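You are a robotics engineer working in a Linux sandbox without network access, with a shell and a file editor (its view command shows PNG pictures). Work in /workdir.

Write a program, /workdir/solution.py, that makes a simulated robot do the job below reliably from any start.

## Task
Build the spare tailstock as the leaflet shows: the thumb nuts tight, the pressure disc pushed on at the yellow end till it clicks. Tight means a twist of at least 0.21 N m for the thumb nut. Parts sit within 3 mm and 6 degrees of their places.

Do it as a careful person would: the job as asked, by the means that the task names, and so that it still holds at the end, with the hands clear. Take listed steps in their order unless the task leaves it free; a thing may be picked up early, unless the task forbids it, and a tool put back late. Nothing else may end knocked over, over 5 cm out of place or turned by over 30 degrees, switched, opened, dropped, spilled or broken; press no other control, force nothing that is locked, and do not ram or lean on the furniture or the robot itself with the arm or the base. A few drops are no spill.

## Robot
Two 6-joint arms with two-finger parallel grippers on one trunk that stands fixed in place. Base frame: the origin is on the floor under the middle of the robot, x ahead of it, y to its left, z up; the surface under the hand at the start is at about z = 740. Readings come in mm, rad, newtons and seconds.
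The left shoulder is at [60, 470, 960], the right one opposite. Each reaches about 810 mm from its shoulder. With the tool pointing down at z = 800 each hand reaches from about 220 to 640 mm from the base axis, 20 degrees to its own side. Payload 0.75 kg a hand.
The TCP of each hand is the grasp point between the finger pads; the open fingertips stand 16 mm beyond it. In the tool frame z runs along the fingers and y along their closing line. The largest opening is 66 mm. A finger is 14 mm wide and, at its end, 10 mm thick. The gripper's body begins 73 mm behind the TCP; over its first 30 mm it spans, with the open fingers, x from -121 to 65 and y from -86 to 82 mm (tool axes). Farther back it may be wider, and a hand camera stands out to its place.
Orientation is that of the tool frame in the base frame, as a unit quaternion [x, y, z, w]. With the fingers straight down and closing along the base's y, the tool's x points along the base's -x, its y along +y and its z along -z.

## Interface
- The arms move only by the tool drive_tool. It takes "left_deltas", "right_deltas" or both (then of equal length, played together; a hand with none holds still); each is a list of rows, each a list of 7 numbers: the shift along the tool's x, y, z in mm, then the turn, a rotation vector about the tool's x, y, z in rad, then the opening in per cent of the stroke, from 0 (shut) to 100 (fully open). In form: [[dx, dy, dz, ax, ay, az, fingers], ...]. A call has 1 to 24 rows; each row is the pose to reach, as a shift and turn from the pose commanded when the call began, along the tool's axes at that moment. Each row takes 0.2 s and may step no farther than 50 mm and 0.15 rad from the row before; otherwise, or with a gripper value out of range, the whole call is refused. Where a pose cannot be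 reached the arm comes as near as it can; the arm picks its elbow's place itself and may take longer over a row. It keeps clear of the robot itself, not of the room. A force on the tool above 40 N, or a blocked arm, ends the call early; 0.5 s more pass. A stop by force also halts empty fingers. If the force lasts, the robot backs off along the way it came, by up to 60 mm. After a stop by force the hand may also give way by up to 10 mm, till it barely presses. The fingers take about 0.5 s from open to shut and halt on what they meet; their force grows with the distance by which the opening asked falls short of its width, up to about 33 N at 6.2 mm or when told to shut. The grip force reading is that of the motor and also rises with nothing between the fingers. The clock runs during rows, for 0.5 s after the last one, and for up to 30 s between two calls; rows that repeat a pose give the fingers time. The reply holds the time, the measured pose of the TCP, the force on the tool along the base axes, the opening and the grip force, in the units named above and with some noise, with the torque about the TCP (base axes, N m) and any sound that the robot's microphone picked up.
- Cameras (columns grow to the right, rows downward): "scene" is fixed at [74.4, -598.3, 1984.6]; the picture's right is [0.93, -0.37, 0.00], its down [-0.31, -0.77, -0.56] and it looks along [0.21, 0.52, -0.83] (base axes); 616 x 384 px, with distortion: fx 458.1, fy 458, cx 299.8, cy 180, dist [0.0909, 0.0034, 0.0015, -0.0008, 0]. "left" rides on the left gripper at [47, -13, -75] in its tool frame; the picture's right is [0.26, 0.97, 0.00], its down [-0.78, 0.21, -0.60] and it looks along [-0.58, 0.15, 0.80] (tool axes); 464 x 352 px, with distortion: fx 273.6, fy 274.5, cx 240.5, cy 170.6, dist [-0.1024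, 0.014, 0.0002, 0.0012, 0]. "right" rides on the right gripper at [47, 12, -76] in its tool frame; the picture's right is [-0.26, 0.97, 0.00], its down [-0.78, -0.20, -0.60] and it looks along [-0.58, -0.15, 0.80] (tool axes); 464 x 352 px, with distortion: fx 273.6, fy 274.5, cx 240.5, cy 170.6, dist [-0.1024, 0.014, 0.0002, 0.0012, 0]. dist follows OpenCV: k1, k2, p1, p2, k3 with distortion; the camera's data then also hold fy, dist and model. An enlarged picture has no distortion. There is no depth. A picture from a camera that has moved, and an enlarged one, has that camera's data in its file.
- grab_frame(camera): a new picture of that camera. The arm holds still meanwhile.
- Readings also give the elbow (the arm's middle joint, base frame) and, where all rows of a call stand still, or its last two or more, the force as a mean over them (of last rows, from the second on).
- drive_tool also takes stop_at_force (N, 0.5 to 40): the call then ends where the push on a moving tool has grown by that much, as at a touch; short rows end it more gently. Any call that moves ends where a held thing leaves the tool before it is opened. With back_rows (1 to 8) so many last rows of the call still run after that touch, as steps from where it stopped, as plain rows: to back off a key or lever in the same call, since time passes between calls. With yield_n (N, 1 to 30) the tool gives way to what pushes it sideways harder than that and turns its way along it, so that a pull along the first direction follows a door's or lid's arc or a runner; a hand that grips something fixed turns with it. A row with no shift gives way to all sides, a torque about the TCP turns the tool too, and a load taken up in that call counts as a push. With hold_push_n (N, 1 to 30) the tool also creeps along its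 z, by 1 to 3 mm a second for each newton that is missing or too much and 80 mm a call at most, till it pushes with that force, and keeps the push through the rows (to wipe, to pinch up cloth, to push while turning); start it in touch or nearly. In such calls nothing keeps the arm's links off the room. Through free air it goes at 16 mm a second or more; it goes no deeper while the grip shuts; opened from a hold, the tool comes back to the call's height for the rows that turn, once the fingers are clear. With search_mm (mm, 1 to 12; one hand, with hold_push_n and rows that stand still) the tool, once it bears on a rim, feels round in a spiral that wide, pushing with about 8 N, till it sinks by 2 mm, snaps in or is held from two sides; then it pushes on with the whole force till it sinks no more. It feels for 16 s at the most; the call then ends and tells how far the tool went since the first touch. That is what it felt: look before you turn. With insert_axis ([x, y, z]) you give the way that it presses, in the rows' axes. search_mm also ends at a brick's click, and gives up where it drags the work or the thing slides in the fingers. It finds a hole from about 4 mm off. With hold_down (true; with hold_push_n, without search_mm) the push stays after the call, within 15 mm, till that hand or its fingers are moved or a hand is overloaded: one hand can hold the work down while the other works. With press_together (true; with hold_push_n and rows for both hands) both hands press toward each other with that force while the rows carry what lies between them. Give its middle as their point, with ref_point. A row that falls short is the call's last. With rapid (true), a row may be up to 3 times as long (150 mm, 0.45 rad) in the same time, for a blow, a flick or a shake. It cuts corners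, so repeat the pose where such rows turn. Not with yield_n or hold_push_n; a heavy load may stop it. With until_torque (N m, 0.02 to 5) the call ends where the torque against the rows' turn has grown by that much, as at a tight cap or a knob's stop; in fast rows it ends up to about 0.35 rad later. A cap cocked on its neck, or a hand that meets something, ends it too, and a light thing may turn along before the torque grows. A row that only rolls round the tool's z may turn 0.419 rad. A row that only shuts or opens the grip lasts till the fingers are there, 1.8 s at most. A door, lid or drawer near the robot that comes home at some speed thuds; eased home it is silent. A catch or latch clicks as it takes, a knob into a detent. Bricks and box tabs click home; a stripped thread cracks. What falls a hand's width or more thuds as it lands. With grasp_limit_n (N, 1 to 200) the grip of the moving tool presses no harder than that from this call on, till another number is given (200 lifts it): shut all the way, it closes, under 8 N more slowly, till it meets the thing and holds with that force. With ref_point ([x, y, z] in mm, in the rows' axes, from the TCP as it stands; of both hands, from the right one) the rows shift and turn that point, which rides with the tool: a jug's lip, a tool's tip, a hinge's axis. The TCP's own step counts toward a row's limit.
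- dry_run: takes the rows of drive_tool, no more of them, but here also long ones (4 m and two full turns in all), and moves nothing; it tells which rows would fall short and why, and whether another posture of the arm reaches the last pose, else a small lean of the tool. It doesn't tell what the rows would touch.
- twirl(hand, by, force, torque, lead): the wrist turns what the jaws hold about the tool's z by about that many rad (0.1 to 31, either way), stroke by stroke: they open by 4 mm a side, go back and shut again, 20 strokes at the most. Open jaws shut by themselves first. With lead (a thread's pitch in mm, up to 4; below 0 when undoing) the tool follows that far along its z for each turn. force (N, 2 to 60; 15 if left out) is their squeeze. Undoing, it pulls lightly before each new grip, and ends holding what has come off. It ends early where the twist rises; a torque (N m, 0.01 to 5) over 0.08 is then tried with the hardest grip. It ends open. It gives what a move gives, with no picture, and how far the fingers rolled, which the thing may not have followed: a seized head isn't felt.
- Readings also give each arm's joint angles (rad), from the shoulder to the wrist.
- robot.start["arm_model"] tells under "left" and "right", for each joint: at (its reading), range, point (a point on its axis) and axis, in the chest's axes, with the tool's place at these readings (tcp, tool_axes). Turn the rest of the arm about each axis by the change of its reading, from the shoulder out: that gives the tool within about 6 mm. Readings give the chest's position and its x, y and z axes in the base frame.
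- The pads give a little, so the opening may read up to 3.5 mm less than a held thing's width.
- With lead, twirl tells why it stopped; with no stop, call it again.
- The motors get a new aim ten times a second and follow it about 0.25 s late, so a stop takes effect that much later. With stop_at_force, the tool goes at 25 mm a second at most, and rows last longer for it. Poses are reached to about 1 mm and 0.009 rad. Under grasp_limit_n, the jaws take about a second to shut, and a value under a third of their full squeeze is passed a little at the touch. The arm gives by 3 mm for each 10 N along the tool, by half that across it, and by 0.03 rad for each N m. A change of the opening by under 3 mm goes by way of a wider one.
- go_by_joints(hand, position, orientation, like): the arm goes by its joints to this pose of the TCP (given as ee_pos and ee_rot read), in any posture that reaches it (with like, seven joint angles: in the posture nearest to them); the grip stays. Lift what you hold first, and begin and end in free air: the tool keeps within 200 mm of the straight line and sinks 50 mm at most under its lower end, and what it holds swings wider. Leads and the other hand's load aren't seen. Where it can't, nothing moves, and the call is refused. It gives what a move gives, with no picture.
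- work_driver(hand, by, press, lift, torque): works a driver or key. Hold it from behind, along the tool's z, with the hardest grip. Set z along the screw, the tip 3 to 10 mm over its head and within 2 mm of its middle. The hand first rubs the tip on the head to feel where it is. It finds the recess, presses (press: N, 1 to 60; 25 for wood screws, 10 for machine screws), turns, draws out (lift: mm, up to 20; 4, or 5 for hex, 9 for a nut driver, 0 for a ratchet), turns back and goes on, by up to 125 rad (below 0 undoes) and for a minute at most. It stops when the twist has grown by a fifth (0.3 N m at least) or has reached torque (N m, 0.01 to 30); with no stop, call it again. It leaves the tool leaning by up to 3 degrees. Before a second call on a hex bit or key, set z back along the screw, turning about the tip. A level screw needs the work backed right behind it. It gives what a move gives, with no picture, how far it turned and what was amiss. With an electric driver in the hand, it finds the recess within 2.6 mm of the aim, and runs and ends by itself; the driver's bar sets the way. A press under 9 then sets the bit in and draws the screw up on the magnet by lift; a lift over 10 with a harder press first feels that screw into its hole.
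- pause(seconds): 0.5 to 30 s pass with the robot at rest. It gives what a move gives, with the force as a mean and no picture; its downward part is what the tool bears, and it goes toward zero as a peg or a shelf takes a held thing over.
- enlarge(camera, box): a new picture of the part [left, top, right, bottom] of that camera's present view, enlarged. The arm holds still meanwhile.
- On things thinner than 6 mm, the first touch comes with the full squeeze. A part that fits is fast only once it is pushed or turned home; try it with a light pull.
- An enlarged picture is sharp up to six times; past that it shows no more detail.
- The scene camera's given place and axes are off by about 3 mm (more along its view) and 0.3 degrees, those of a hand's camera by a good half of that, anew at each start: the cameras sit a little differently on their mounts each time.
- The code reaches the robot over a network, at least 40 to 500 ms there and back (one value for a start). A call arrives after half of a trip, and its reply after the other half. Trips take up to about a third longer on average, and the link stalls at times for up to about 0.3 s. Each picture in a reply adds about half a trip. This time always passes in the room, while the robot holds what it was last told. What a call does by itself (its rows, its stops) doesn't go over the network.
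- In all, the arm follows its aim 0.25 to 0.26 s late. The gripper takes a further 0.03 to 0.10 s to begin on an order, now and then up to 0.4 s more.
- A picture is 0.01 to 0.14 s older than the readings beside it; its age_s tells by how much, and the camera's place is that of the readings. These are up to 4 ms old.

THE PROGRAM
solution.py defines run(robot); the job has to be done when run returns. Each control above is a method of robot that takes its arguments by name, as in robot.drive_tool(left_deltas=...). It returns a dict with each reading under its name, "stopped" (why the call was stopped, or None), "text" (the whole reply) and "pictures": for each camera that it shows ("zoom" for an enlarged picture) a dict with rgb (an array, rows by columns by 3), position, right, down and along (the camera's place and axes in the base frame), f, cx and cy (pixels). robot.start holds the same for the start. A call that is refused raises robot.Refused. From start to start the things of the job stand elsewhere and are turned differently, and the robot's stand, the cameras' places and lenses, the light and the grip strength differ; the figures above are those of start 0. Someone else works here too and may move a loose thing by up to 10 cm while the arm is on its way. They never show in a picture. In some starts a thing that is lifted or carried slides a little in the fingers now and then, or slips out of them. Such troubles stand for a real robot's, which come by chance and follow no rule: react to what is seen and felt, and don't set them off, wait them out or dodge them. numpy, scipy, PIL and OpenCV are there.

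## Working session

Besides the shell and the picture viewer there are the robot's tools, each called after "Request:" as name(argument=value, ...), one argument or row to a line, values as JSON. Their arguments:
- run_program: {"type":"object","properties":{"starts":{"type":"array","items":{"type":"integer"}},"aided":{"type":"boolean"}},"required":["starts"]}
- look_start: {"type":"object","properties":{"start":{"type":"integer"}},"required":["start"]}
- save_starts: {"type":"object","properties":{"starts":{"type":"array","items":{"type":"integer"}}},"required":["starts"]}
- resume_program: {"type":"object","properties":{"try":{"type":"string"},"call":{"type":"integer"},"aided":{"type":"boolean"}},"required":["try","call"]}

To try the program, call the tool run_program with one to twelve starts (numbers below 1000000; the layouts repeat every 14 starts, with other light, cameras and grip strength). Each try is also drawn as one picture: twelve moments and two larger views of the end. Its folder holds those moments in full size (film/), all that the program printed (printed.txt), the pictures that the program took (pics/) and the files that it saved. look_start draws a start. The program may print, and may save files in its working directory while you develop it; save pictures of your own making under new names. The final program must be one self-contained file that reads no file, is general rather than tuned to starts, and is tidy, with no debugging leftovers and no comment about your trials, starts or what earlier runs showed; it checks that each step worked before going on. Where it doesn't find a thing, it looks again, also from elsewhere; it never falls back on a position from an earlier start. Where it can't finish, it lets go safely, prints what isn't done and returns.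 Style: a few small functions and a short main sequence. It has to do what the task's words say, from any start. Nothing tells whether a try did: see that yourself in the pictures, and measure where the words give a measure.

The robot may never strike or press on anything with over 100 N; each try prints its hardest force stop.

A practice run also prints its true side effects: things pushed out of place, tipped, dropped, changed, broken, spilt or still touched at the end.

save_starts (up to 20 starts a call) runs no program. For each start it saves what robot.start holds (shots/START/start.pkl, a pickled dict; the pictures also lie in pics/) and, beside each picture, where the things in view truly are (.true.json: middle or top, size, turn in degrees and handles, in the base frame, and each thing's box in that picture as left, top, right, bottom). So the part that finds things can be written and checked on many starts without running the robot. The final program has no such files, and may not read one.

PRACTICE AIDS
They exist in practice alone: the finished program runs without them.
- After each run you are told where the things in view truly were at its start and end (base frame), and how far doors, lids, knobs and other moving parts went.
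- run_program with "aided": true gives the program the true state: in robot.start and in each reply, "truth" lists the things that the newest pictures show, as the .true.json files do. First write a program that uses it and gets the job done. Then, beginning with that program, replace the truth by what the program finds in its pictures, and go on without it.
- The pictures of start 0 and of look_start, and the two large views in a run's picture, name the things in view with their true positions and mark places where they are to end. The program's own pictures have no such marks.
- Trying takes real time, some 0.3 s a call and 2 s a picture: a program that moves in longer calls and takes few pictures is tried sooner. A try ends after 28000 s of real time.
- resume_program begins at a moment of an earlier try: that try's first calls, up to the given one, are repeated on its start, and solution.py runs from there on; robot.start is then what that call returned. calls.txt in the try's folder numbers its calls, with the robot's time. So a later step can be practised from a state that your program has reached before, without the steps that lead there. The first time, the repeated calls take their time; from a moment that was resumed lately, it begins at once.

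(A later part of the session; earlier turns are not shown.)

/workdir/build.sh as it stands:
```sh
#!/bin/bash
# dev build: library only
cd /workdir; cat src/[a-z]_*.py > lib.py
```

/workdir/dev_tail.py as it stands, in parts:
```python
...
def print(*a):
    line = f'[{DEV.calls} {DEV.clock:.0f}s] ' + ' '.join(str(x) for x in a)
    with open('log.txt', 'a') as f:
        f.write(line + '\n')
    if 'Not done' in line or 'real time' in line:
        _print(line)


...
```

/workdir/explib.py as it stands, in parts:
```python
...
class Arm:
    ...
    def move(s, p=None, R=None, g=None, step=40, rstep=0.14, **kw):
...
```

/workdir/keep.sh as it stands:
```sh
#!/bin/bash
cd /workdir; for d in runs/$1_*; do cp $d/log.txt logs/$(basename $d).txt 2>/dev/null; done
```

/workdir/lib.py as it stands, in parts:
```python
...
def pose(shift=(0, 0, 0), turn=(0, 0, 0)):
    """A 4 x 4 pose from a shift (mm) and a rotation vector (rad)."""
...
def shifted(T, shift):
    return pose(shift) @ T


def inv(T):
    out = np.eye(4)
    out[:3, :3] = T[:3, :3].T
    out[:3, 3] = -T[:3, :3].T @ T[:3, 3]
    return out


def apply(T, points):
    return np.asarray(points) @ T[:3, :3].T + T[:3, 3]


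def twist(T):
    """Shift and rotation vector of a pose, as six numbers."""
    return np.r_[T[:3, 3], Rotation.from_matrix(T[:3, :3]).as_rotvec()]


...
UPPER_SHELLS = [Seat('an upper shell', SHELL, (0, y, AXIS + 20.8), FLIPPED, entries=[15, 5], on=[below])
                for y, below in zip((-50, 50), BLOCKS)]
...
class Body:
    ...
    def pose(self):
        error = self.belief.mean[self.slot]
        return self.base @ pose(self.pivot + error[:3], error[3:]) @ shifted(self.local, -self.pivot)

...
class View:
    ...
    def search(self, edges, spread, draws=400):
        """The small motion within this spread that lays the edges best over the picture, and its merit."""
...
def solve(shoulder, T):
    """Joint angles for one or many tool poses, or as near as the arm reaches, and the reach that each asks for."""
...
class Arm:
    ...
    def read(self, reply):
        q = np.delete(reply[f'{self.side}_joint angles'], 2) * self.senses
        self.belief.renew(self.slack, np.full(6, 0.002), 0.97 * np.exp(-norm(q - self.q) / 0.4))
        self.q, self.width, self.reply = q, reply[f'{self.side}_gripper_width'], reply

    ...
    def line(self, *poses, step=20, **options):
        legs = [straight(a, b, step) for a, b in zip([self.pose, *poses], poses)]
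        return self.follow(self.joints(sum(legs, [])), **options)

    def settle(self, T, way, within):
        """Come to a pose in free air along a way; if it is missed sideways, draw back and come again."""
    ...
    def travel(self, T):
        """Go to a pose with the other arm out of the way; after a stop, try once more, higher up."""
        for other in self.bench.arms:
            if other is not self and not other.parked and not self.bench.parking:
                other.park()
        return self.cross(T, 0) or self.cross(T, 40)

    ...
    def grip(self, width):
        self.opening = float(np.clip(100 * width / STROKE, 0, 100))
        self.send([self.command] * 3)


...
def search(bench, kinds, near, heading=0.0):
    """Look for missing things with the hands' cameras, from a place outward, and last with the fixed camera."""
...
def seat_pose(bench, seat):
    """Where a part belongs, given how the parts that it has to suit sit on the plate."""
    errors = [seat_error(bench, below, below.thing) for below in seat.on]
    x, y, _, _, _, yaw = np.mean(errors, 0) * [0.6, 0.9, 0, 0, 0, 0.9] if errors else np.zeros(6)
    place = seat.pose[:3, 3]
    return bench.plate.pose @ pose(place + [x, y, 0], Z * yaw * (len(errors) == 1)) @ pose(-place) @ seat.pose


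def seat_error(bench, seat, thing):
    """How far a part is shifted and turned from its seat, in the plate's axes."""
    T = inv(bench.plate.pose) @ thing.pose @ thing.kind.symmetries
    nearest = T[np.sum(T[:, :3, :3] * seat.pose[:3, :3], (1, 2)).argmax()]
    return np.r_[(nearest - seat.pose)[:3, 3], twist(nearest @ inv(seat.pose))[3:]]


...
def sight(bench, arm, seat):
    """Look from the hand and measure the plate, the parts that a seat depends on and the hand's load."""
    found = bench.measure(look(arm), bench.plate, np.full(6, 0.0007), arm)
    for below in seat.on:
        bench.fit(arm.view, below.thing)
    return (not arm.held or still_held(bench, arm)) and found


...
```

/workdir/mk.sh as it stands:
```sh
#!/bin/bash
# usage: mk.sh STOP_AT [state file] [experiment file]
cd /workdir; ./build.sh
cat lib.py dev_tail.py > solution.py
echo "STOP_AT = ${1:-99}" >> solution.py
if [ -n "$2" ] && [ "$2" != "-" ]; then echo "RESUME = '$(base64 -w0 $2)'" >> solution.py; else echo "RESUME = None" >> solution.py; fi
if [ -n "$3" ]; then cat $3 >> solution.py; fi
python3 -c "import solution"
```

```bash
cd /workdir && grep -l "search_mm" -r --include=*.py . 2>/dev/null | head; cat e9.py | head -40; cat src/a_geom.py | sed -n 1,110p
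```

```text
./e1.py
./runs/015_start0/solution.py
./runs/014_start0/solution.py
./runs/015_start2/solution.py


INJECT, MOST_DROPS, ROWS = dict(block=.9), 2, (9, 28)
from functools import cached_property, lru_cache
from itertools import product
from types import SimpleNamespace

import cv2
import numpy as np
from scipy.sparse.csgraph import dijkstra
from scipy.spatial import ConvexHull, KDTree
from scipy.spatial.distance import cdist
from scipy.spatial.transform import Rotation

# ------------------------------------------------------------------ poses and solids

X, Y, Z = np.eye(3)
HALF, FULL = np.pi, 2 * np.pi
RANDOM = np.random.default_rng(0)


def pose(shift=(0, 0, 0), turn=(0, 0, 0)):
    """A 4 x 4 pose from a shift (mm) and a rotation vector (rad)."""
    T = np.eye(4)
    T[:3, 3] = shift
    if any(turn):
        T[:3, :3] = cv2.Rodrigues(np.array(turn, float))[0]
    return T


def turned(axis, angle):
    return pose(turn=np.multiply(axis, angle))


def shifted(T, shift):
    return pose(shift) @ T


def inv(T):
    out = np.eye(4)
    out[:3, :3] = T[:3, :3].T
    out[:3, 3] = -T[:3, :3].T @ T[:3, 3]
    return out


def apply(T, points):
    return np.asarray(points) @ T[:3, :3].T + T[:3, 3]


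def twist(T):
    """Shift and rotation vector of a pose, as six numbers."""
    return np.r_[T[:3, 3], Rotation.from_matrix(T[:3, :3]).as_rotvec()]


def untwist(six):
    return pose(six[:3], six[3:])


def norm(v, axis=-1):
    return np.linalg.norm(v, axis=axis)


def unit(v):
    return v / np.maximum(np.linalg.norm(v, axis=-1, keepdims=True), 1e-9)


def box(xs, ys, zs):
    return np.array([(x, y, z) for x in xs for y in ys for z in zs], float)


def prism(outline, ys):
    """A convex outline of (x, z) points, drawn out along y."""
    return np.array([(x, y, z) for x, z in outline for y in ys], float)


def lathe(profile, at=(0, 0), sides=24):
    """A convex profile of (radius, height) points, spun round an upright axis."""
    rim = np.exp(2j * np.pi * np.arange(sides) / sides) * 2 / (1 + np.cos(np.pi / sides))
    return np.array([(at[0] + r * p.real, at[1] + r * p.imag, h) for r, h in profile for p in rim])


def both_sides(points, axis=0):
    return [points, points * (1 - 2 * np.eye(3)[axis])]


class Solid:
    """A union of convex pieces; each piece is given as (points, paint)."""

    def __init__(self, pieces):
        self.pieces = pieces
        self.vertices = np.vstack([points for points, _ in pieces])
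        self.splits = np.cumsum([len(points) for points, _ in pieces])[:-1]
        self.paints = np.array([paint for _, paint in pieces])
        planes, edges, normals, base = [], [], [], 0
        for points, _ in pieces:
            hull = ConvexHull(points)
            faces = hull.equations
            planes.append(faces[np.unique(faces.round(4) + 0.0, axis=0, return_index=True)[1]])
            for i, around in enumerate(hull.neighbors):
                for k, j in enumerate(around):
                    if j > i and faces[i, :3] @ faces[j, :3] < 0.99999:
                        edges.append(base + np.delete(hull.simplices[i], k))
                        normals.append(faces[[i, j], :3])
            base += len(points)
        self.planes = np.vstack(planes).astype(np.float32)
        self.owner = np.repeat(np.arange(len(planes)), [len(p) for p in planes])
        self.starts = np.flatnonzero(np.diff(self.owner, prepend=-1))
        self.edges, self.normals = np.array(edges), np.array(normals)
        self.sharp = np.sum(self.normals[:, 0] * self.normals[:, 1], 1) < 0.88
        self.centre = (self.vertices.min(0) + self.vertices.max(0)) / 2
        self.radius = norm(self.vertices - self.centre).max()

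    @cached_property
```

```bash
cd /workdir && cat t37.py ov2.py; cat devlib.py | head -60
```

```text
"""replay find on a stored hand view: run kind n1 n2 ...  (all lying things of the kind near the view are forgotten)"""
import sys
from devlib import *
import solution as S
S.print=lambda *a:None
S.confirmed=lambda b,v,t:True
def replay(run,kname,n,forget=True,upset=True,verbose=True):
    kind=getattr(S,kname)
    b=load(f'runs/{run}/s{n:04d}.state'); side,p,truth=pickle.load(open(f'runs/{run}/p{n:04d}.pkl','rb'))
    S.DEV.bench=b
    if not hasattr(b,'upset'):
        b.upset=set()
        for t in b.things: t.odd=False
    if upset: b.upset.add(kind)
    b.decoys=[]; arm=b.arms[side=='right']
    spot=S.on_level(S.frame_of(p),S.lens_of(p),[[232,150]],TABLE)[0]
    if forget is True:
        for t in b.lying(kind):
            if norm(t.centre-spot)<200: t.local=None
    if not b.missing(kind):
        if not b.lying(kind): return None
        far=max(b.lying(kind),key=lambda t:norm(t.centre-spot)); far.local=None
    view,top=S.View(p,arm.camera),S.from_above([p],arm.camera,spot[:2]-190,spot[:2]+190)
    log=[]; f0=S.fit; g0=S.guesses; ideas=[]
    def g(*a):
        for x in g0(*a): ideas.append(x); yield x
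    def f(view,body,others,enough=.45,search=True):
        r=f0(view,body,others,enough,search)
        if enough==2: log.append(r)
        return r
    ev=S.evidence_for(b,top,kind)
    S.fit,S.guesses=f,g; t0=time.time()
    found=S.find(b,top,kind,view); S.fit,S.guesses=f0,g0
    R=sorted([(r.share+i[0]/2-i[2]/10,r.share,r.seen,i[0],i[2],apply(r.pose,kind.centre).round(),r.pose[2,:3].round(2)) for r,i in zip(log,ideas)],key=lambda x:-x[0])
    if verbose:
        print(run,n,len(ideas),'ideas %.1fs'%(time.time()-t0),'found',[(t.centre.round(),t.odd) for t in found])
        for x in R[:verbose+3]: print('    %.2f share %.2f/%d score %.2f %s'%x[:5],*x[5:])
    return b,view,top,ev,found,R,truth
if __name__=='__main__':
    ims=[]
    for n in sys.argv[3:]:
        b,view,top,ev,found,R,truth=replay(sys.argv[1],sys.argv[2],int(n))
        ims+= [draw(view,[(t.kind,t.pose) for t in found]), np.uint8(np.dstack([ev.clip(0,1)*255]*3)*.6+top.rgb.clip(0,255)*.4)]
    tile(ims,4)
"""overlays from several runs: RUN start:n ..."""
import sys,cv2,numpy as np,glob
ims=[]
for a in sys.argv[2:]:
    s,n=a.split(':'); d=f'runs/{sys.argv[1]}_start{s}'
    if n=='e': im=cv2.imread(d+'/end.png')
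    elif n=='E': im=cv2.imread(d+'/end_scene.png')
    elif n[0]=='p':
        import pickle
        f=min(glob.glob(d+'/p0*.pkl'),key=lambda f:abs(int(f[-8:-4])-int(n[1:]))); n=f[-9:-4]; im=pickle.load(open(f,'rb'))[1]['rgb'][...,::-1].copy()
    else:
        n=min((int(f[-8:-4]) for f in glob.glob(d+'/o*.jpg')),key=lambda k:abs(k-int(n))); im=cv2.imread(f'{d}/o{n:04d}.jpg')
    im=cv2.resize(im,(464,int(464*im.shape[0]/im.shape[1])),interpolation=cv2.INTER_AREA); cv2.putText(im,f'{s}:{n}',(5,20),0,.6,(0,255,255),2); ims.append(im)
cols=min(4,len(ims)); h=max(i.shape[0] for i in ims); w=464
out=np.zeros((h*((len(ims)+cols-1)//cols),w*cols,3),np.uint8)
for k,i in enumerate(ims): out[k//cols*h:k//cols*h+i.shape[0],k%cols*w:k%cols*w+i.shape[1]]=i
cv2.imwrite('tmp/a.png',out)
from lib import *
import pickle,glob,time,json
np.set_printoptions(precision=2,suppress=True,linewidth=170)
def draw(view,solids,scale=1,colour=(255,0,0),img=None):
    im=cv2.resize(np.uint8(view.rgb.clip(0,255)),None,fx=scale,fy=scale,interpolation=cv2.INTER_CUBIC) if img is None else img
    for i,(s,T) in enumerate(solids):
        try: e=view.edges(s,T,solids[:i]+solids[i+1:],T[:3,3],step=3)
        except Exception as ex: continue
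        for p in e.pixel:
            u,v=((p+.5)*scale).astype(int)
            im[v:v+1+(scale>1.9),u:u+1+(scale>1.9)]=colour
    return im
def tile(ims,cols,name='tmp/a.png'):
    h=max(i.shape[0] for i in ims); w=max(i.shape[1] for i in ims)
    out=np.zeros((h*((len(ims)+cols-1)//cols),w*cols,3),np.uint8)
    for k,i in enumerate(ims): out[k//cols*h:k//cols*h+i.shape[0],k%cols*w:k%cols*w+i.shape[1]]=i
    cv2.imwrite(name,out[...,::-1])
def load(path):
    import solution
    return solution.load_state(open(path,'rb').read(),None)
def pic(path):
    d=json.load(open(path[:-4]+'.json')); d['rgb']=cv2.imread(path)[...,::-1].copy(); return d
```

```bash
cd /workdir && cat > e10.py <<'EOF'


_mount_dev = mount


def mount(bench, move, seat):
    if seat in UPPER_SHELLS and not getattr(seat, 'done', False):
        seat.done = True
        arm, thing = move.arm, move.thing
        s = np.sign((bench.plate.centre - arm.shoulder) @ bench.plate.pose[:3, 1])

        def tool(out, dy=0, tilt=0, yaw=0):
            S, P = seat_pose(bench, seat), bench.plate.pose
            pivot = apply(S, 20.8 * Z)
            T = pose(pivot + P[:3, 2] * out + P[:3, 1] * dy * s, P[:3, 0] * tilt * s + Z * yaw) @ pose(-pivot) @ S
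            return T @ move.end @ inv(thing.pose) @ arm.pose

        def err():
            T = inv(bench.plate.pose) @ thing.pose
            e = seat_error(bench, seat, thing)
            want = inv(bench.plate.pose) @ seat_pose(bench, seat)
            d = apply(T, 20.8 * Z) - apply(want, 20.8 * Z)
            return 'x %.1f y %.1f z %.1f tilt %.1f %.1f yaw %.1f' % (d[0], d[1] * s, d[2], e[3] * 57 * s, e[4] * 57, (e[5] - twist(want @ inv(seat.pose))[5]) * 57)

        def restart():
            if arm.adrift:
                arm.travel(tool(50))
            arm.line(tool(29), step=6)
            sight(bench, arm, seat)
            arm.settle(tool(19), -Z, 1.0)
        arm.travel(tool(50))
        sight(bench, arm, seat)
        print('EXP', arm.side, 'tool z', arm.pose[:3, 2], 'R', solve(arm.shoulder, tool(0))[1], 'w', move.grip.width)
        for dys in ([0, -1, 1, -2, 2, -3, 3], [-3, -2, -1, 0, 1, -1.5, -0.5]):
            restart()
            for dy in dys:
                arm.line(tool(11, dy), step=4, learn=False)
                arm.line(tool(7.5, dy), step=4, learn=False)
                before = err()
                arm.line(tool(-1, dy), step=4, learn=False)
                print('EXP peck', dy, '|', before, '|', err())
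                if arm.adrift:
                    break
            arm.line(shifted(arm.pose, 20 * Z), step=6, learn=False)
        for bias in (0, -1.5, 1.5, 0):
            restart()
            arm.line(tool(11, bias - 2.5, .14), tool(4, bias - 2.5, .14), step=4, learn=False)
            a = err()
            arm.line(tool(4, bias + 3, .14), step=2, learn=False)
            b = err()
            arm.line(tool(3, bias + 2.5, .07), tool(2, bias + 2, 0), tool(-3, bias, 0), step=2, learn=False)
            c = err()
            sight(bench, arm, seat)
            print('EXP tilt', bias, '|', a, '|', b, '|', c, '|', err())
            arm.line(shifted(arm.pose, 20 * Z), step=6, learn=False)
    return _mount_dev(bench, move, seat)
EOF
./mk.sh 7 - e10.py
```

```text
(no output)
```

Request:
run_program(
  starts=[403,316,331,321],
)

```text
start 403: the program ran to its end; ended at 954 s after 471 calls; force stops 2, the hardest at 40 N; side effects: none; picture: runs/036_start403/film.png
truly, at the start (base frame, mm): 
truly, at the end (base frame, mm): bearing half middle [441.0, 50.0, 782.0], turned -90.0 degrees; bearing half middle [441.0, 50.0, 803.0], turned 90.0 degrees; bearing block middle [441.0, 51.0, 777.0], turned 90.0 degrees; bearing cap middle [643.0, -111.0, 759.0], turned 171.0 degrees; bearing half middle [440.0, 150.0, 782.0], turned 91.0 degrees; bearing half middle [440.0, 149.0, 803.0], turned -90.0 degrees; bearing block middle [439.0, 150.0, 777.0], turned 90.0 degrees; bearing cap middle [478.0, -387.0, 759.0], turned -53.0 degrees; steel spindle middle [441.0, 83.0, 792.0], turned -179.0 degrees; thumb nut middle [466.0, -106.0, 753.0], turned 39.0 degrees; thumb nut middle [399.0, -220.0, 753.0], turned -120.0 degrees; thumb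 nut middle [298.0, -146.0, 762.0], turned 158.0 degrees; thumb nut middle [344.0, -189.0, 762.0], turned 21.0 degrees; pressure disc middle [586.0, 30.0, 777.0], turned 176.0 degrees
[467 945s] Stopped: dev stop. Not done: a cap, a cap, a thumb nut, a thumb nut, a thumb nut, a thumb nut, the pressure disc
[470 953s] real time 1174

start 316: the program ran to its end; ended at 874 s after 449 calls; force stops 0; side effects: none; picture: runs/036_start316/film.png
truly, at the start (base frame, mm): 
truly, at the end (base frame, mm): bearing half middle [390.0, 99.0, 782.0], turned -90.0 degrees; bearing half middle [391.0, 199.0, 803.0], turned 90.0 degrees; bearing block middle [391.0, 199.0, 777.0], turned -90.0 degrees; bearing cap middle [299.0, 31.0, 759.0], turned -97.0 degrees; bearing half middle [391.0, 199.0, 782.0], turned 90.0 degrees; bearing half middle [390.0, 98.0, 803.0], turned -90.0 degrees; bearing block middle [390.0, 99.0, 777.0], turned 90.0 degrees; bearing cap middle [527.0, -56.0, 759.0], turned -15.0 degrees; steel spindle middle [391.0, 133.0, 792.0], turned 179.0 degrees; thumb nut middle [223.0, -36.0, 753.0], turned 122.0 degrees; thumb nut middle [402.0, -55.0, 753.0], turned 25.0 degrees; thumb nut middle [232.0, -143.0, 753.0], turned -167.0 degrees; thumb nut middle [322.0, -185.0, 762.0], turned -159.0 degrees; pressure disc middle [570.0, 115.0, 777.0], turned -180.0 degrees
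[445 864s] Stopped: dev stop. Not done: a cap, a cap, a thumb nut, a thumb nut, a thumb nut, a thumb nut, the pressure disc
[448 873s] real time 1004

start 331: the program ran to its end; ended at 955 s after 431 calls; force stops 0; side effects: none; picture: runs/036_start331/film.png
truly, at the start (base frame, mm): 
truly, at the end (base frame, mm): bearing half middle [441.0, -50.0, 782.0], turned 91.0 degrees; bearing half middle [441.0, -50.0, 803.0], turned -89.0 degrees; bearing block middle [441.0, -49.0, 777.0], turned -90.0 degrees; bearing cap middle [629.0, -235.0, 759.0], turned 143.0 degrees; bearing half middle [439.0, 50.0, 782.0], turned -89.0 degrees; bearing half middle [439.0, 49.0, 803.0], turned -89.0 degrees; bearing block middle [439.0, 50.0, 777.0], turned 91.0 degrees; bearing cap middle [510.0, -179.0, 759.0], turned -34.0 degrees; steel spindle middle [440.0, -17.0, 792.0], turned -179.0 degrees; thumb nut middle [346.0, -64.0, 753.0], turned 131.0 degrees; thumb nut middle [426.0, -200.0, 753.0], turned -70.0 degrees; thumb nut middle [318.0, -241.0, 762.0], turned -82.0 degrees; thumb nut middle [512.0, -406.0, 753.0], turned 104.0 degrees; pressure disc middle [637.0, -65.0, 777.0], turned -164.0 degrees
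[427 945s] Stopped: dev stop. Not done: a cap, a cap, a thumb nut, a thumb nut, a thumb nut, a thumb nut, the pressure disc
[430 954s] real time 1094

start 321: the program ran to its end; ended at 692 s after 383 calls; force stops 0; side effects: none; picture: runs/036_start321/film.png
truly, at the start (base frame, mm): 
truly, at the end (base frame, mm): bearing half middle [390.0, 101.0, 782.0], turned 91.0 degrees; bearing half middle [391.0, 0.0, 803.0], turned -90.0 degrees; bearing block middle [391.0, 1.0, 777.0], turned -90.0 degrees; bearing cap middle [577.0, -154.0, 759.0], turned 165.0 degrees; bearing half middle [391.0, 0.0, 782.0], turned 90.0 degrees; bearing half middle [390.0, 101.0, 803.0], turned 91.0 degrees; bearing block middle [390.0, 101.0, 777.0], turned 90.0 degrees; bearing cap middle [376.0, -448.0, 759.0], turned -147.0 degrees; steel spindle middle [391.0, 34.0, 792.0], turned -179.0 degrees; thumb nut middle [349.0, -151.0, 753.0], turned 105.0 degrees; thumb nut middle [277.0, -192.0, 762.0], turned -88.0 degrees; thumb nut middle [369.0, -301.0, 753.0], turned -57.0 degrees; thumb nut middle [259.0, -404.0, 753.0], turned -153.0 degrees; pressure disc middle [535.0, -43.0, 777.0], turned 176.0 degrees
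[379 682s] Stopped: dev stop. Not done: a cap, a cap, a thumb nut, a thumb nut, a thumb nut, a thumb nut, the pressure disc
[382 692s] real time 898
```

```bash
cd /workdir && ./keep.sh 036; for s in 403 316; do echo == $s; grep "EXP\|mounted.*\|STOPPED" logs/036_start$s.txt | awk '/EXP/{f=1} f' | sed 's/^\[\([0-9]*\) [0-9]*s\]/\1/; s/EXP //; s/| x [-0-9.]* y/| y/g' | cut -c1-200; done
```

```text
== 403
148 right tool z [-0.    0.5  -0.87] R 564.202738972449 w 34.3
155 peck 0 | y -0.0 z 8.1 tilt -0.4 0.0 yaw -0.1 | y 1.9 z 4.6 tilt 0.1 -0.3 yaw -0.0
158 peck -1 | y -0.2 z 8.0 tilt -0.1 -0.4 yaw 0.3 | y -0.3 z 6.1 tilt 0.3 -0.2 yaw -0.0
161 peck 1 | y 0.3 z 5.7 tilt -0.1 0.0 yaw -0.0 | y 1.8 z 6.2 tilt 0.1 -0.3 yaw 0.2
164 peck -2 | y -1.9 z 7.9 tilt -0.0 -0.0 yaw 0.2 | y 0.0 z 5.5 tilt 0.5 -0.5 yaw 0.2
167 peck 2 | y 1.5 z 7.6 tilt -0.0 -0.1 yaw 0.2 | y 1.4 z 3.8 tilt -0.1 -0.2 yaw 0.2
170 peck -3 | y -1.2 z 9.9 tilt 0.1 -0.4 yaw 0.1 | y -1.1 z 7.0 tilt 0.6 -0.5 yaw -0.3
173 peck 3 | y 5.2 z 13.9 tilt 0.2 -0.5 yaw 0.0 | y 8.8 z 11.3 tilt 1.0 -0.4 yaw 0.2
180 peck -3 | y -3.7 z 8.7 tilt -0.2 0.1 yaw 0.0 | y -1.4 z 6.4 tilt 0.7 -0.3 yaw -0.4
183 peck -2 | y -4.5 z 6.1 tilt -0.3 0.1 yaw 0.1 | y -0.1 z 4.2 tilt 0.2 -0.2 yaw 0.1
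186 peck -1 | y -1.0 z 6.6 tilt -0.3 -0.1 yaw 0.2 | y -0.2 z 3.1 tilt 0.2 -0.0 yaw -0.0
189 peck 0 | y 0.6 z 7.8 tilt -0.1 0.1 yaw -0.1 | y 1.8 z 7.3 tilt 0.4 -0.4 yaw 0.0
192 peck 1 | y 1.0 z 6.1 tilt -0.3 0.2 yaw -0.1 | y 1.0 z 2.7 tilt -0.1 -0.1 yaw -0.1
195 peck -1.5 | y -1.7 z 8.9 tilt -0.0 -0.0 yaw -0.1 | y -0.1 z 9.0 tilt 0.3 -0.4 yaw -0.3
198 peck -0.5 | y 0.5 z 6.6 tilt -0.1 0.1 yaw -0.2 | y 1.7 z 3.4 tilt 0.3 0.1 yaw -0.1
208 tilt 0 | y -1.8 z 4.8 tilt 8.4 -0.1 yaw 0.1 | y 1.1 z 4.7 tilt 7.8 -0.1 yaw -0.1 | y 1.1 z 4.9 tilt 0.3 -0.4 yaw -0.1 | y 0.7 z 4.6 tilt -0.2 -0.4 yaw -0.1
217 tilt -1.5 | y -3.3 z 5.0 tilt 8.1 -0.2 yaw 0.2 | y 0.5 z 5.1 tilt 7.7 -0.3 yaw -0.0 | y 0.9 z 3.8 tilt 0.9 -0.1 yaw 0.0 | y 0.3 z 3.0 tilt 0.7 -0.0 yaw 0.0
226 tilt 1.5 | y -1.4 z 5.2 tilt 8.0 -0.3 yaw -0.0 | y 2.0 z 4.9 tilt 7.6 0.1 yaw 0.1 | y 1.7 z 3.3 tilt 0.5 -0.2 yaw -0.0 | y 1.2 z 2.9 tilt 0.5 -0.0 yaw -0.0
237 tilt 0 | y -0.6 z 7.0 tilt 7.9 -0.1 yaw 0.1 | y 4.3 z 9.1 tilt 8.1 -0.2 yaw -0.1 | y 4.5 z 11.4 tilt 0.8 -0.6 yaw -0.0 | y 3.3 z 11.1 tilt 0.5 -0.5 yaw -0.2
251 STOPPED drive_tool stopped in row 16 (right hand): the force on the tool passed its limit at 40 N (the readings are from after the stop); the commanded pose is now the measured one
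271 STOPPED drive_tool stopped in row 16 (right hand): the force on the tool passed its limit at 40 N (the readings are from after the stop); the commanded pose is now the measured one
284   mounted True [ 1.31  1.1   2.56  0.19 -0.04 -0.34] tool [ 1.43 -3.58  3.96] q6 2.23 w 34.2 F [5.9, 4.0, 4.8] [-0.05, 0.29, 0.15]
316 left tool z [-0.01  0.42 -0.91] R 553.1867881587403 w 34.3
322 peck 0 | y -1.2 z 8.6 tilt -0.1 0.0 yaw -0.1 | y 0.4 z 4.0 tilt 0.2 -0.5 yaw -0.0
325 peck -1 | y -0.8 z 7.9 tilt 0.2 -0.3 yaw 0.0 | y 0.2 z 3.4 tilt 0.3 -0.3 yaw -0.2
328 peck 1 | y 2.9 z 10.1 tilt 0.3 -0.4 yaw -0.3 | y 2.3 z 8.5 tilt 0.4 -0.4 yaw -0.3
331 peck -2 | y -0.9 z 7.5 tilt 0.1 -0.0 yaw -0.0 | y -0.6 z 3.4 tilt 0.3 -0.2 yaw 0.0
334 peck 2 | y 3.3 z 9.0 tilt 0.0 -0.2 yaw -0.1 | y 3.3 z 7.9 tilt 0.1 -0.4 yaw -0.4
337 peck -3 | y -1.7 z 7.4 tilt -0.1 0.0 yaw 0.0 | y -0.9 z 3.6 tilt 0.3 -0.3 yaw -0.2
340 peck 3 | y 3.6 z 9.4 tilt 0.1 -0.2 yaw -0.1 | y 5.0 z 8.7 tilt 0.4 -0.3 yaw -0.2
348 peck -3 | y -1.9 z 8.7 tilt 0.2 -0.2 yaw -0.1 | y -1.1 z 6.1 tilt 0.3 -0.2 yaw -0.5
351 peck -2 | y -1.6 z 7.4 tilt 0.2 -0.1 yaw -0.0 | y -1.7 z 5.3 tilt 0.1 -0.1 yaw -0.1
354 peck -1 | y -1.1 z 5.4 tilt 0.0 -0.1 yaw -0.3 | y -0.5 z 4.5 tilt 0.1 -0.2 yaw -0.4
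357 peck 0 | y -0.6 z 7.1 tilt 0.1 -0.1 yaw -0.2 | y 0.3 z 6.9 tilt 0.5 -0.7 yaw -0.2
360 peck 1 | y 0.8 z 8.9 tilt 0.1 -0.2 yaw -0.0 | y 0.7 z 6.4 tilt 0.0 -0.3 yaw -0.1
363 peck -1.5 | y -1.4 z 8.0 tilt 0.0 -0.3 yaw 0.1 | y -0.5 z 4.4 tilt 0.5 -0.4 yaw -0.1
366 peck -0.5 | y -1.4 z 4.5 tilt -0.0 -0.0 yaw -0.2 | y 0.2 z 4.9 tilt 0.2 -0.3 yaw -0.2
374 tilt 0 | y -3.6 z 4.1 tilt 7.6 -0.2 yaw -0.4 | y 0.4 z 4.4 tilt 7.4 0.1 yaw 0.0 | y 0.6 z 4.7 tilt 0.1 -0.3 yaw -0.2 | y 0.2 z 4.3 tilt -0.8 -0.2 yaw -0.3
382 tilt -1.5 | y -4.4 z 4.6 tilt 7.6 0.0 yaw -0.2 | y -0.4 z 5.0 tilt 7.8 -0.1 yaw -0.2 | y -0.3 z 4.5 tilt 0.4 -0.4 yaw -0.1 | y 0.3 z 5.0 tilt 0.3 -0.3 yaw -0.2
390 tilt 1.5 | y -3.5 z 4.1 tilt 7.4 0.2 yaw -0.3 | y 0.0 z 4.9 tilt 7.3 0.2 yaw 0.0 | y 0.5 z 4.8 tilt -0.1 -0.3 yaw -0.2 | y -0.1 z 4.6 tilt -2.4 0.0 yaw -0.2
399 tilt 0 | y -3.8 z 4.7 tilt 7.5 -0.0 yaw -0.5 | y 0.2 z 4.5 tilt 7.1 0.2 yaw -0.2 | y -0.2 z 4.5 tilt 0.1 -0.4 yaw -0.3 | y 0.2 z 5.0 tilt 0.5 -0.3 yaw -0.3
435   mounted False [ 0.5  -0.91 25.34  0.03  0.13 -0.22] tool [ 0.47 -5.3  24.11] q6 0.68 w 34.1 F [4.8, -6.2, -4.0] [-0.08, -0.02, 0.03]
464   mounted True [ 0.87 -0.81  3.08  0.01 -0.08 -0.06] tool [ 0.86 -4.7   3.46] q6 0.67 w 34.8 F [2.4, -1.4, 3.0] [0.32, 0.37, 0.09]
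== 316
201 left tool z [ 0.    0.09 -1.  ] R 515.9294876279512 w 34.3
207 peck 0 | y 1.4 z 7.4 tilt 0.3 -0.1 yaw -0.1 | y 2.8 z 5.0 tilt 0.6 -0.6 yaw -0.0
210 peck -1 | y 0.7 z 7.5 tilt 0.2 -0.3 yaw -0.2 | y 0.6 z 0.6 tilt 0.2 -0.4 yaw 0.1
213 peck 1 | y 1.9 z 8.4 tilt 0.1 -0.1 yaw -0.1 | y 3.4 z 4.9 tilt 0.5 -0.4 yaw -0.1
216 peck -2 | y -1.2 z 7.3 tilt 0.2 -0.1 yaw -0.2 | y -0.2 z 0.1 tilt 0.2 -0.4 yaw -0.0
219 peck 2 | y 2.9 z 6.5 tilt -0.0 -0.2 yaw -0.2 | y 4.8 z 5.4 tilt 0.4 -0.5 yaw -0.2
222 peck -3 | y -0.6 z 9.8 tilt 0.2 -0.2 yaw -0.1 | y -0.4 z 4.2 tilt 0.5 -0.4 yaw -0.2
225 peck 3 | y 3.6 z 5.6 tilt -0.0 -0.1 yaw 0.1 | y 5.6 z 3.2 tilt 0.3 -0.3 yaw -0.2
234 peck -3 | y -2.6 z 8.3 tilt 0.2 -0.1 yaw 0.2 | y -1.5 z 5.1 tilt 0.6 -0.4 yaw -0.2
237 peck -2 | y -2.3 z 9.2 tilt -0.0 0.0 yaw 0.1 | y -1.8 z 5.2 tilt 0.3 -0.2 yaw 0.2
240 peck -1 | y 0.2 z 8.6 tilt 0.1 -0.0 yaw -0.1 | y 1.4 z 5.5 tilt 0.4 -0.3 yaw 0.0
243 peck 0 | y 0.1 z 9.0 tilt 0.1 -0.0 yaw -0.2 | y -0.1 z 0.5 tilt 0.2 -0.1 yaw 0.0
246 peck 1 | y 0.9 z 7.9 tilt 0.0 0.0 yaw -0.0 | y 1.9 z 5.3 tilt 0.2 -0.3 yaw 0.0
249 peck -1.5 | y -1.6 z 8.7 tilt 0.2 -0.2 yaw -0.0 | y -1.0 z 5.1 tilt 0.3 -0.3 yaw -0.1
252 peck -0.5 | y -0.6 z 8.6 tilt 0.0 -0.1 yaw 0.1 | y 0.4 z -0.1 tilt -0.1 -0.0 yaw -0.1
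261 tilt 0 | y -0.3 z 4.6 tilt 8.3 -0.4 yaw -0.2 | y 1.5 z 4.6 tilt 7.7 0.1 yaw -0.2 | y 0.6 z 0.7 tilt 0.6 -0.3 yaw 0.0 | y 0.5 z 0.5 tilt 0.5 -0.2 yaw -0.0
269 tilt -1.5 | y -0.9 z 3.8 tilt 8.5 -0.2 yaw -0.3 | y 0.5 z 3.1 tilt 7.9 -0.2 yaw -0.1 | y -0.1 z 0.3 tilt 0.6 -0.3 yaw -0.3 | y -0.1 z 0.4 tilt 0.2 -0.3 yaw -0.3
278 tilt 1.5 | y -0.6 z 4.3 tilt 8.0 -0.2 yaw 0.0 | y 1.1 z 4.7 tilt 7.5 0.0 yaw -0.2 | y 0.8 z 1.2 tilt 0.3 -0.1 yaw 0.0 | y 0.9 z 1.3 tilt 0.4 -0.1 yaw 0.0
288 tilt 0 | y -1.1 z 5.9 tilt 8.2 -0.3 yaw -0.2 | y 1.1 z 3.4 tilt 7.8 -0.0 yaw -0.2 | y 0.5 z 0.6 tilt 0.4 -0.3 yaw 0.1 | y 0.6 z 0.5 tilt 0.5 -0.3 yaw 0.0
298   mounted True [ 0.59 -1.5   0.53 -0.2  -0.31 -0.02] tool [0.38 0.39 4.58] q6 -2.41 w 34.6 F [-6.9, 8.1, -2.1] [-0.26, -0.25, -0.07]
333 left tool z [ 0.    0.08 -1.  ] R 444.6539208393035 w 34.3
339 peck 0 | y 0.4 z 8.1 tilt 0.2 -0.1 yaw -0.1 | y 0.4 z 1.0 tilt 0.1 -0.1 yaw 0.0
342 peck -1 | y -0.6 z 9.5 tilt 0.3 -0.2 yaw 0.1 | y -0.8 z 0.6 tilt 0.1 -0.1 yaw 0.1
345 peck 1 | y 2.4 z 9.3 tilt 0.2 -0.1 yaw -0.0 | y 2.9 z 7.3 tilt 0.6 -0.6 yaw -0.1
348 peck -2 | y -1.8 z 7.8 tilt -0.0 0.1 yaw 0.4 | y -0.6 z 1.7 tilt 0.3 -0.1 yaw -0.4
351 peck 2 | y 1.8 z 8.1 tilt 0.2 0.1 yaw 0.1 | y 2.6 z 7.2 tilt 0.2 -0.2 yaw 0.0
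354 peck -3 | y -1.3 z 7.5 tilt 0.1 -0.0 yaw 0.1 | y -1.0 z 2.6 tilt 0.3 -0.1 yaw 0.2
357 peck 3 | y 3.5 z 8.2 tilt 0.1 -0.1 yaw 0.0 | y 4.2 z 6.8 tilt 0.3 -0.2 yaw -0.1
364 peck -3 | y -3.1 z 7.9 tilt 0.0 0.1 yaw -0.2 | y -2.2 z 4.9 tilt 0.4 -0.3 yaw -0.3
367 peck -2 | y -1.4 z 6.9 tilt -0.0 0.2 yaw 0.1 | y -1.3 z 4.1 tilt 0.3 -0.3 yaw 0.0
370 peck -1 | y 0.6 z 7.0 tilt 0.1 -0.1 yaw 0.0 | y -1.3 z 1.5 tilt 0.2 0.1 yaw -0.3
373 peck 0 | y -0.3 z 7.4 tilt 0.1 -0.0 yaw 0.0 | y -0.1 z 1.3 tilt 0.2 0.1 yaw -0.2
376 peck 1 | y 0.0 z 8.3 tilt -0.1 0.2 yaw 0.3 | y 0.4 z 4.6 tilt 0.2 -0.1 yaw -0.0
379 peck -1.5 | y -1.3 z 7.8 tilt 0.2 -0.1 yaw -0.0 | y -1.0 z 4.5 tilt 0.4 -0.1 yaw 0.1
382 peck -0.5 | y -0.1 z 7.3 tilt 0.2 0.0 yaw -0.1 | y -0.3 z 1.9 tilt 0.2 -0.1 yaw -0.4
390 tilt 0 | y -1.2 z 4.0 tilt 7.9 0.1 yaw -0.2 | y 0.3 z 4.0 tilt 7.7 0.2 yaw -0.0 | y 0.4 z 3.5 tilt 0.6 -0.2 yaw -0.2 | y 0.6 z 2.7 tilt 0.7 -0.1 yaw -0.2
399 tilt -1.5 | y -3.8 z 4.7 tilt 8.0 -0.3 yaw -0.1 | y 0.6 z 5.4 tilt 7.8 0.0 yaw -0.0 | y -0.2 z 3.0 tilt 0.6 -0.5 yaw -0.1 | y -0.1 z 2.9 tilt 0.6 -0.4 yaw -0.2
408 tilt 1.5 | y -0.1 z 4.5 tilt 8.1 -0.1 yaw -0.0 | y 0.8 z 3.4 tilt 7.6 0.5 yaw 0.0 | y 0.5 z 3.0 tilt 0.1 -0.1 yaw -0.0 | y 0.7 z 2.8 tilt 0.2 -0.2 yaw -0.1
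417 tilt 0 | y -1.3 z 5.9 tilt 8.2 0.0 yaw -0.1 | y 1.1 z 3.5 tilt 7.7 0.3 yaw 0.0 | y 1.5 z 3.5 tilt 0.3 -0.2 yaw -0.4 | y 0.8 z 2.9 tilt 0.3 -0.1 yaw -0.2
442   mounted True [ 0.36  0.63  2.55 -0.79 -0.05 -0.11] tool [ 0.18 -1.48  1.51] q6 -2.35 w 34.7 F [-3.2, 1.5, 7.5] [0.19, 0.38, -0.05]
```

```bash
cd /workdir && for s in 331 321; do echo == $s; grep "EXP\|mounted.*\|STOPPED" logs/036_start$s.txt | awk '/EXP/{f=1} f' | sed 's/^\[\([0-9]*\) [0-9]*s\]/\1/; s/EXP //; s/| x [-0-9.]* y/| y/g; s/ tilt [-0-9.]* [-0-9.]* yaw [-0-9.]*//g' | cut -c1-130; done; python3 ov2.py 036 403:208 403:217 403:382 403:390 >/dev/null
```

```text
== 331
209 right tool z [-0.   -0.01 -1.  ] R 568.7579216858802 w 34.3
215 peck 0 | y -0.3 z 7.6 | y -0.3 z 2.3
218 peck -1 | y -0.9 z 7.7 | y 0.1 z 0.6
221 peck 1 | y 0.2 z 8.5 | y -0.0 z 0.2
224 peck -2 | y -1.8 z 8.4 | y -1.4 z 4.9
227 peck 2 | y 2.7 z 9.6 | y 4.4 z 8.8
230 peck -3 | y -2.7 z 7.9 | y -1.6 z 4.8
233 peck 3 | y 4.2 z 8.8 | y 4.5 z 8.5
241 peck -3 | y -3.6 z 6.1 | y -1.0 z 4.8
244 peck -2 | y -2.2 z 8.5 | y -0.9 z 5.3
247 peck -1 | y -1.9 z 5.5 | y -0.1 z 1.0
250 peck 0 | y -0.4 z 6.6 | y 0.2 z 2.2
253 peck 1 | y 0.9 z 9.5 | y 1.7 z 6.5
256 peck -1.5 | y -1.9 z 7.9 | y -0.7 z 5.7
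259 peck -0.5 | y 0.5 z 9.1 | y -0.4 z 0.9
267 tilt 0 | y -3.3 z 3.2 | y 0.9 z 3.7 | y 1.6 z 7.4 | y 1.3 z 7.6
275 tilt -1.5 | y -4.0 z 3.7 | y 0.7 z 5.0 | y 0.9 z 8.9 | y 0.5 z 8.6
283 tilt 1.5 | y -0.5 z 2.9 | y 1.4 z 4.0 | y 2.0 z 7.4 | y 1.2 z 7.5
291 tilt 0 | y -2.9 z 4.2 | y 0.5 z 3.3 | y 0.9 z 6.6 | y 1.0 z 7.2
301   mounted True [ 1.26  1.18  0.75  0.56 -0.18  0.23] tool [1.27 1.22 1.56] q6 -0.74 w 34.4 F [5.2, 6.1, 2.3] [-0.26, 0.21, 0.0
331 left tool z [-0.  0. -1.] R 567.7600069780004 w 34.3
337 peck 0 | y -0.9 z 10.4 | y -0.3 z 2.2
340 peck -1 | y -2.0 z 6.8 | y -0.7 z 0.6
343 peck 1 | y 2.2 z 10.4 | y 4.2 z 9.8
346 peck -2 | y -2.8 z 7.4 | y -0.9 z 6.6
349 peck 2 | y 2.5 z 10.3 | y 4.1 z 10.0
352 peck -3 | y -3.5 z 7.2 | y -2.4 z 5.8
355 peck 3 | y 2.9 z 10.7 | y 5.0 z 10.7
362 peck -3 | y -2.1 z 7.1 | y -1.4 z 6.3
365 peck -2 | y -2.0 z 9.0 | y -0.3 z 5.3
368 peck -1 | y -0.9 z 9.4 | y -0.4 z 2.0
371 peck 0 | y -0.4 z 9.0 | y 0.3 z 1.3
374 peck 1 | y 2.2 z 11.1 | y 1.8 z 7.1
377 peck -1.5 | y -1.3 z 9.6 | y 0.1 z 1.3
380 peck -0.5 | y 0.9 z 7.7 | y 1.2 z 5.1
390 tilt 0 | y -3.5 z 4.6 | y -0.1 z 3.6 | y 0.4 z 3.5 | y 0.3 z 2.7
398 tilt -1.5 | y -5.5 z 3.4 | y -0.8 z 2.8 | y -0.6 z 6.4 | y -0.3 z 5.6
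406 tilt 1.5 | y -0.1 z 3.6 | y 0.7 z 4.6 | y 0.9 z 4.2 | y 0.6 z 3.1
414 tilt 0 | y -2.7 z 4.3 | y 0.9 z 3.1 | y 0.8 z 3.9 | y 0.2 z 3.1
424   mounted True [ 1.43 -1.18  1.3  -0.32 -0.38  0.12] tool [ 1.16 -0.92  1.7 ] q6 -2.36 w 34.5 F [0.1, 1.1, 0.2] [-0.18, -0.09,
== 321
146 right tool z [-0.    0.09 -1.  ] R 560.2430846756042 w 34.3
155 peck 0 | y 1.3 z 10.3 | y 1.4 z 6.7
158 peck -1 | y -1.5 z 9.3 | y -1.6 z 5.8
161 peck 1 | y -1.1 z 7.3 | y -0.4 z 6.5
164 peck -2 | y -2.1 z 8.7 | y -0.7 z 6.8
167 peck 2 | y 2.1 z 11.6 | y 5.0 z 8.5
170 peck -3 | y -2.9 z 10.5 | y -3.2 z 2.6
173 peck 3 | y 2.4 z 10.0 | y 4.0 z 7.3
182 peck -3 | y -3.2 z 11.7 | y -2.2 z 4.9
185 peck -2 | y -3.9 z 5.2 | y -0.9 z 7.7
188 peck -1 | y 1.3 z 14.9 | y -1.5 z 0.7
191 peck 0 | y -0.0 z 9.7 | y -0.7 z 2.4
194 peck 1 | y 1.2 z 11.0 | y 1.6 z 6.6
197 peck -1.5 | y -0.6 z 12.7 | y -2.0 z 0.5
200 peck -0.5 | y 1.2 z 13.9 | y 0.7 z 4.7
208 tilt 0 | y -3.4 z 5.4 | y 1.9 z 8.0 | y 1.1 z 10.0 | y 2.1 z 9.5
218 tilt -1.5 | y -2.8 z 3.3 | y -1.6 z 2.8 | y 1.2 z 7.6 | y 1.7 z 7.5
227 tilt 1.5 | y 0.5 z 6.5 | y 4.2 z 11.3 | y 4.5 z 10.4 | y 4.7 z 10.7
236 tilt 0 | y -4.5 z 3.8 | y 0.1 z 3.9 | y 0.4 z 7.0 | y 0.9 z 7.5
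249   mounted True [ 1.02  0.47  1.64  0.3  -0.28  0.04] tool [1.01 0.84 0.73] q6 2.53 w 34.8 F [-8.4, -13.3, -2.9] [0.28, -0.21, 
281 left tool z [ 0. -0. -1.] R 499.406856527203 w 34.3
287 peck 0 | y -0.6 z 6.8 | y 0.4 z 2.0
290 peck -1 | y -2.0 z 6.9 | y -0.9 z 4.6
293 peck 1 | y 1.9 z 9.3 | y 2.3 z 7.4
296 peck -2 | y -1.0 z 7.6 | y -2.0 z 2.6
299 peck 2 | y 1.7 z 10.1 | y 2.1 z 7.1
302 peck -3 | y -3.1 z 8.7 | y -2.2 z 2.7
305 peck 3 | y 3.2 z 7.7 | y 4.4 z 7.7
312 peck -3 | y -2.0 z 9.0 | y -1.1 z 5.4
315 peck -2 | y -2.6 z 7.5 | y -0.9 z 5.2
318 peck -1 | y -0.8 z 6.2 | y -0.3 z 3.7
321 peck 0 | y 0.2 z 8.3 | y 0.2 z 3.7
324 peck 1 | y 0.9 z 8.7 | y 0.7 z 3.5
327 peck -1.5 | y -0.3 z 7.3 | y -0.4 z 3.9
330 peck -0.5 | y -0.3 z 8.2 | y 0.6 z 4.2
339 tilt 0 | y -1.7 z 3.5 | y 0.5 z 3.7 | y 0.6 z 4.1 | y 3.5 z 1.3
348 tilt -1.5 | y -3.8 z 3.9 | y 0.9 z 3.0 | y 0.1 z 2.8 | y -0.8 z 4.0
356 tilt 1.5 | y -2.1 z 2.5 | y 4.6 z 3.3 | y 2.6 z 0.7 | y 2.8 z 1.6
364 tilt 0 | y -3.0 z 2.3 | y 2.5 z 2.3 | y 2.4 z 3.2 | y 2.3 z 2.9
376   mounted True [ 0.09 -2.33  1.37  2.91 -0.62 -0.07] tool [ 0.05 -3.54  3.54] q6 0.65 w 34.7 F [-9.4, 11.8, -1.2] [-0.22, -0.1
```

View /workdir/tmp/a.png

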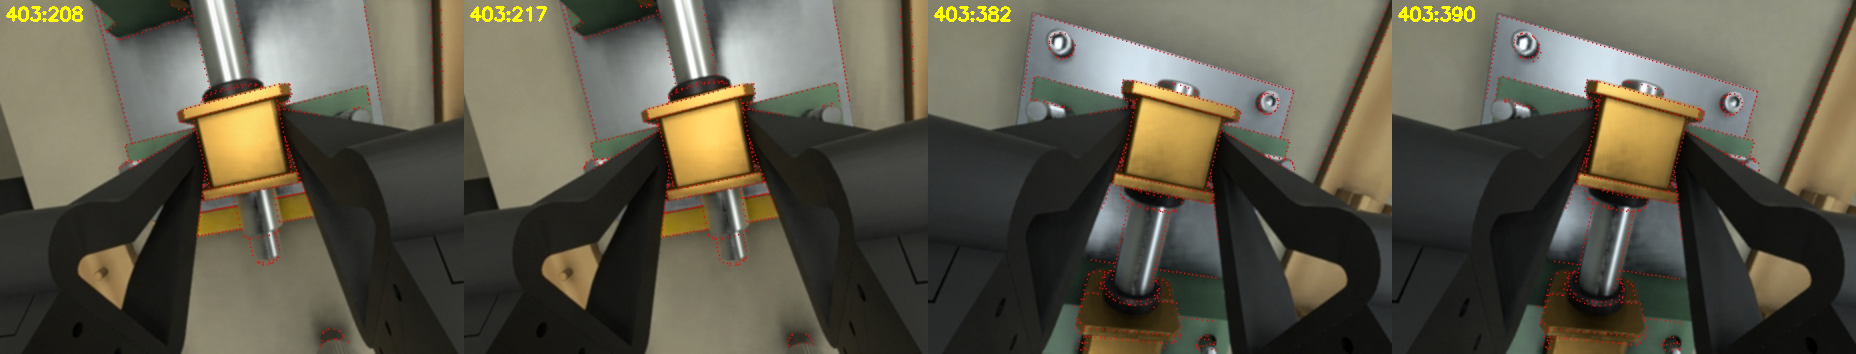

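```bash
cd /workdir && cat > t45.py <<'EOF'
import re,glob,sys
import numpy as np
for f in sorted(sum([glob.glob(f'logs/{r}_start*.txt') for r in sys.argv[1:]],[])):
    L=open(f).read().split('\n'); seat=None
    for i,l in enumerate(L):
        m=re.search(r'===== (\d+) (.*) real',l)
        if m: seat=m.group(2)
        m=re.search(r'mounted True \[(.*?)\] tool \[(.*?)\]',l)
        if m and seat=='a thumb nut':
            e=[float(x) for x in m.group(1).split()]
            rolls=[re.search(r'nut z (\S+) tool \[(.*?)\]',k) for k in L[i:i+40] if 'nut z' in k][:2]
            res=next(k for k in L[i:]+['SEATED none'] if 'SEATED' in k or 'SLIPPED' in k)
            R=[k for k in L[i-8:i] if ' R ' in k][-1].split()[-1]
            t=[float(x) for x in rolls[0].group(2).split()] if rolls else [9,9,9]
            if e[2]>8.3 or 'True' not in res or np.hypot(*e[:2])>1.0:
                print(f[5:-4],l.split()[0],'R',R,'xy %.1f z %.1f tilt %.1f'%(np.hypot(*e[:2]),e[2],np.hypot(*e[3:5])),'after stroke xy %.1f dz %.1f'%(np.hypot(*t[:2]),t[2]),'next z',rolls[1].group(1) if len(rolls)>1 else None,'True' in res)
EOF
python3 t45.py 033 034 035
```

```text
034_start317 [417 R 570 xy 0.6 z 8.7 tilt 0.2 after stroke xy 2.1 dz -1.9 next z 7.9 True
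034_start317 [538 R 544 xy 0.2 z 8.6 tilt 0.1 after stroke xy 1.5 dz -0.3 next z 8.0 True
034_start317 [636 R 576 xy 1.3 z 7.5 tilt 2.1 after stroke xy 1.0 dz 1.6 next z 6.0 True
034_start319 [379 R 534 xy 0.1 z 8.4 tilt 0.3 after stroke xy 0.6 dz -2.1 next z 7.2 True
034_start319 [660 R 570 xy 0.2 z 7.1 tilt 0.5 after stroke xy 1.6 dz -3.8 next z 7.0 False
035_start321 [280 R 533 xy 0.2 z 8.7 tilt 1.2 after stroke xy 0.7 dz -2.9 next z 7.4 True
035_start321 [414 R 474 xy 0.1 z 8.3 tilt 0.6 after stroke xy 0.6 dz -2.4 next z 7.3 True
035_start321 [622 R 548 xy 1.1 z 8.6 tilt 1.6 after stroke xy 2.0 dz -1.5 next z 7.7 True
035_start331 [318 R 567 xy 0.5 z 8.7 tilt 0.2 after stroke xy 2.7 dz -3.7 next z 7.8 True
035_start333 [295 R 531 xy 0.1 z 8.3 tilt 1.1 after stroke xy 0.9 dz -1.2 next z 7.8 True
035_start333 [424 R 464 xy 0.3 z 8.6 tilt 0.6 after stroke xy 0.4 dz -2.2 next z 7.4 True
035_start401 [468 R 563 xy 0.3 z 9.6 tilt 0.1 after stroke xy 1.9 dz 0.3 next z 9.6 False
035_start401 [585 R 568 xy 0.6 z 8.4 tilt 0.3 after stroke xy 0.8 dz -3.0 next z 7.8 True
035_start401 [872 R 567 xy 0.7 z 8.8 tilt 0.5 after stroke xy 0.7 dz -1.8 next z 6.9 True
035_start402 [460 R 588 xy 0.9 z 9.0 tilt 1.0 after stroke xy 1.0 dz -0.4 next z 8.1 True
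035_start405 [676 R 559 xy 1.5 z 8.6 tilt 2.6 after stroke xy 0.8 dz -2.5 next z 8.1 True
```

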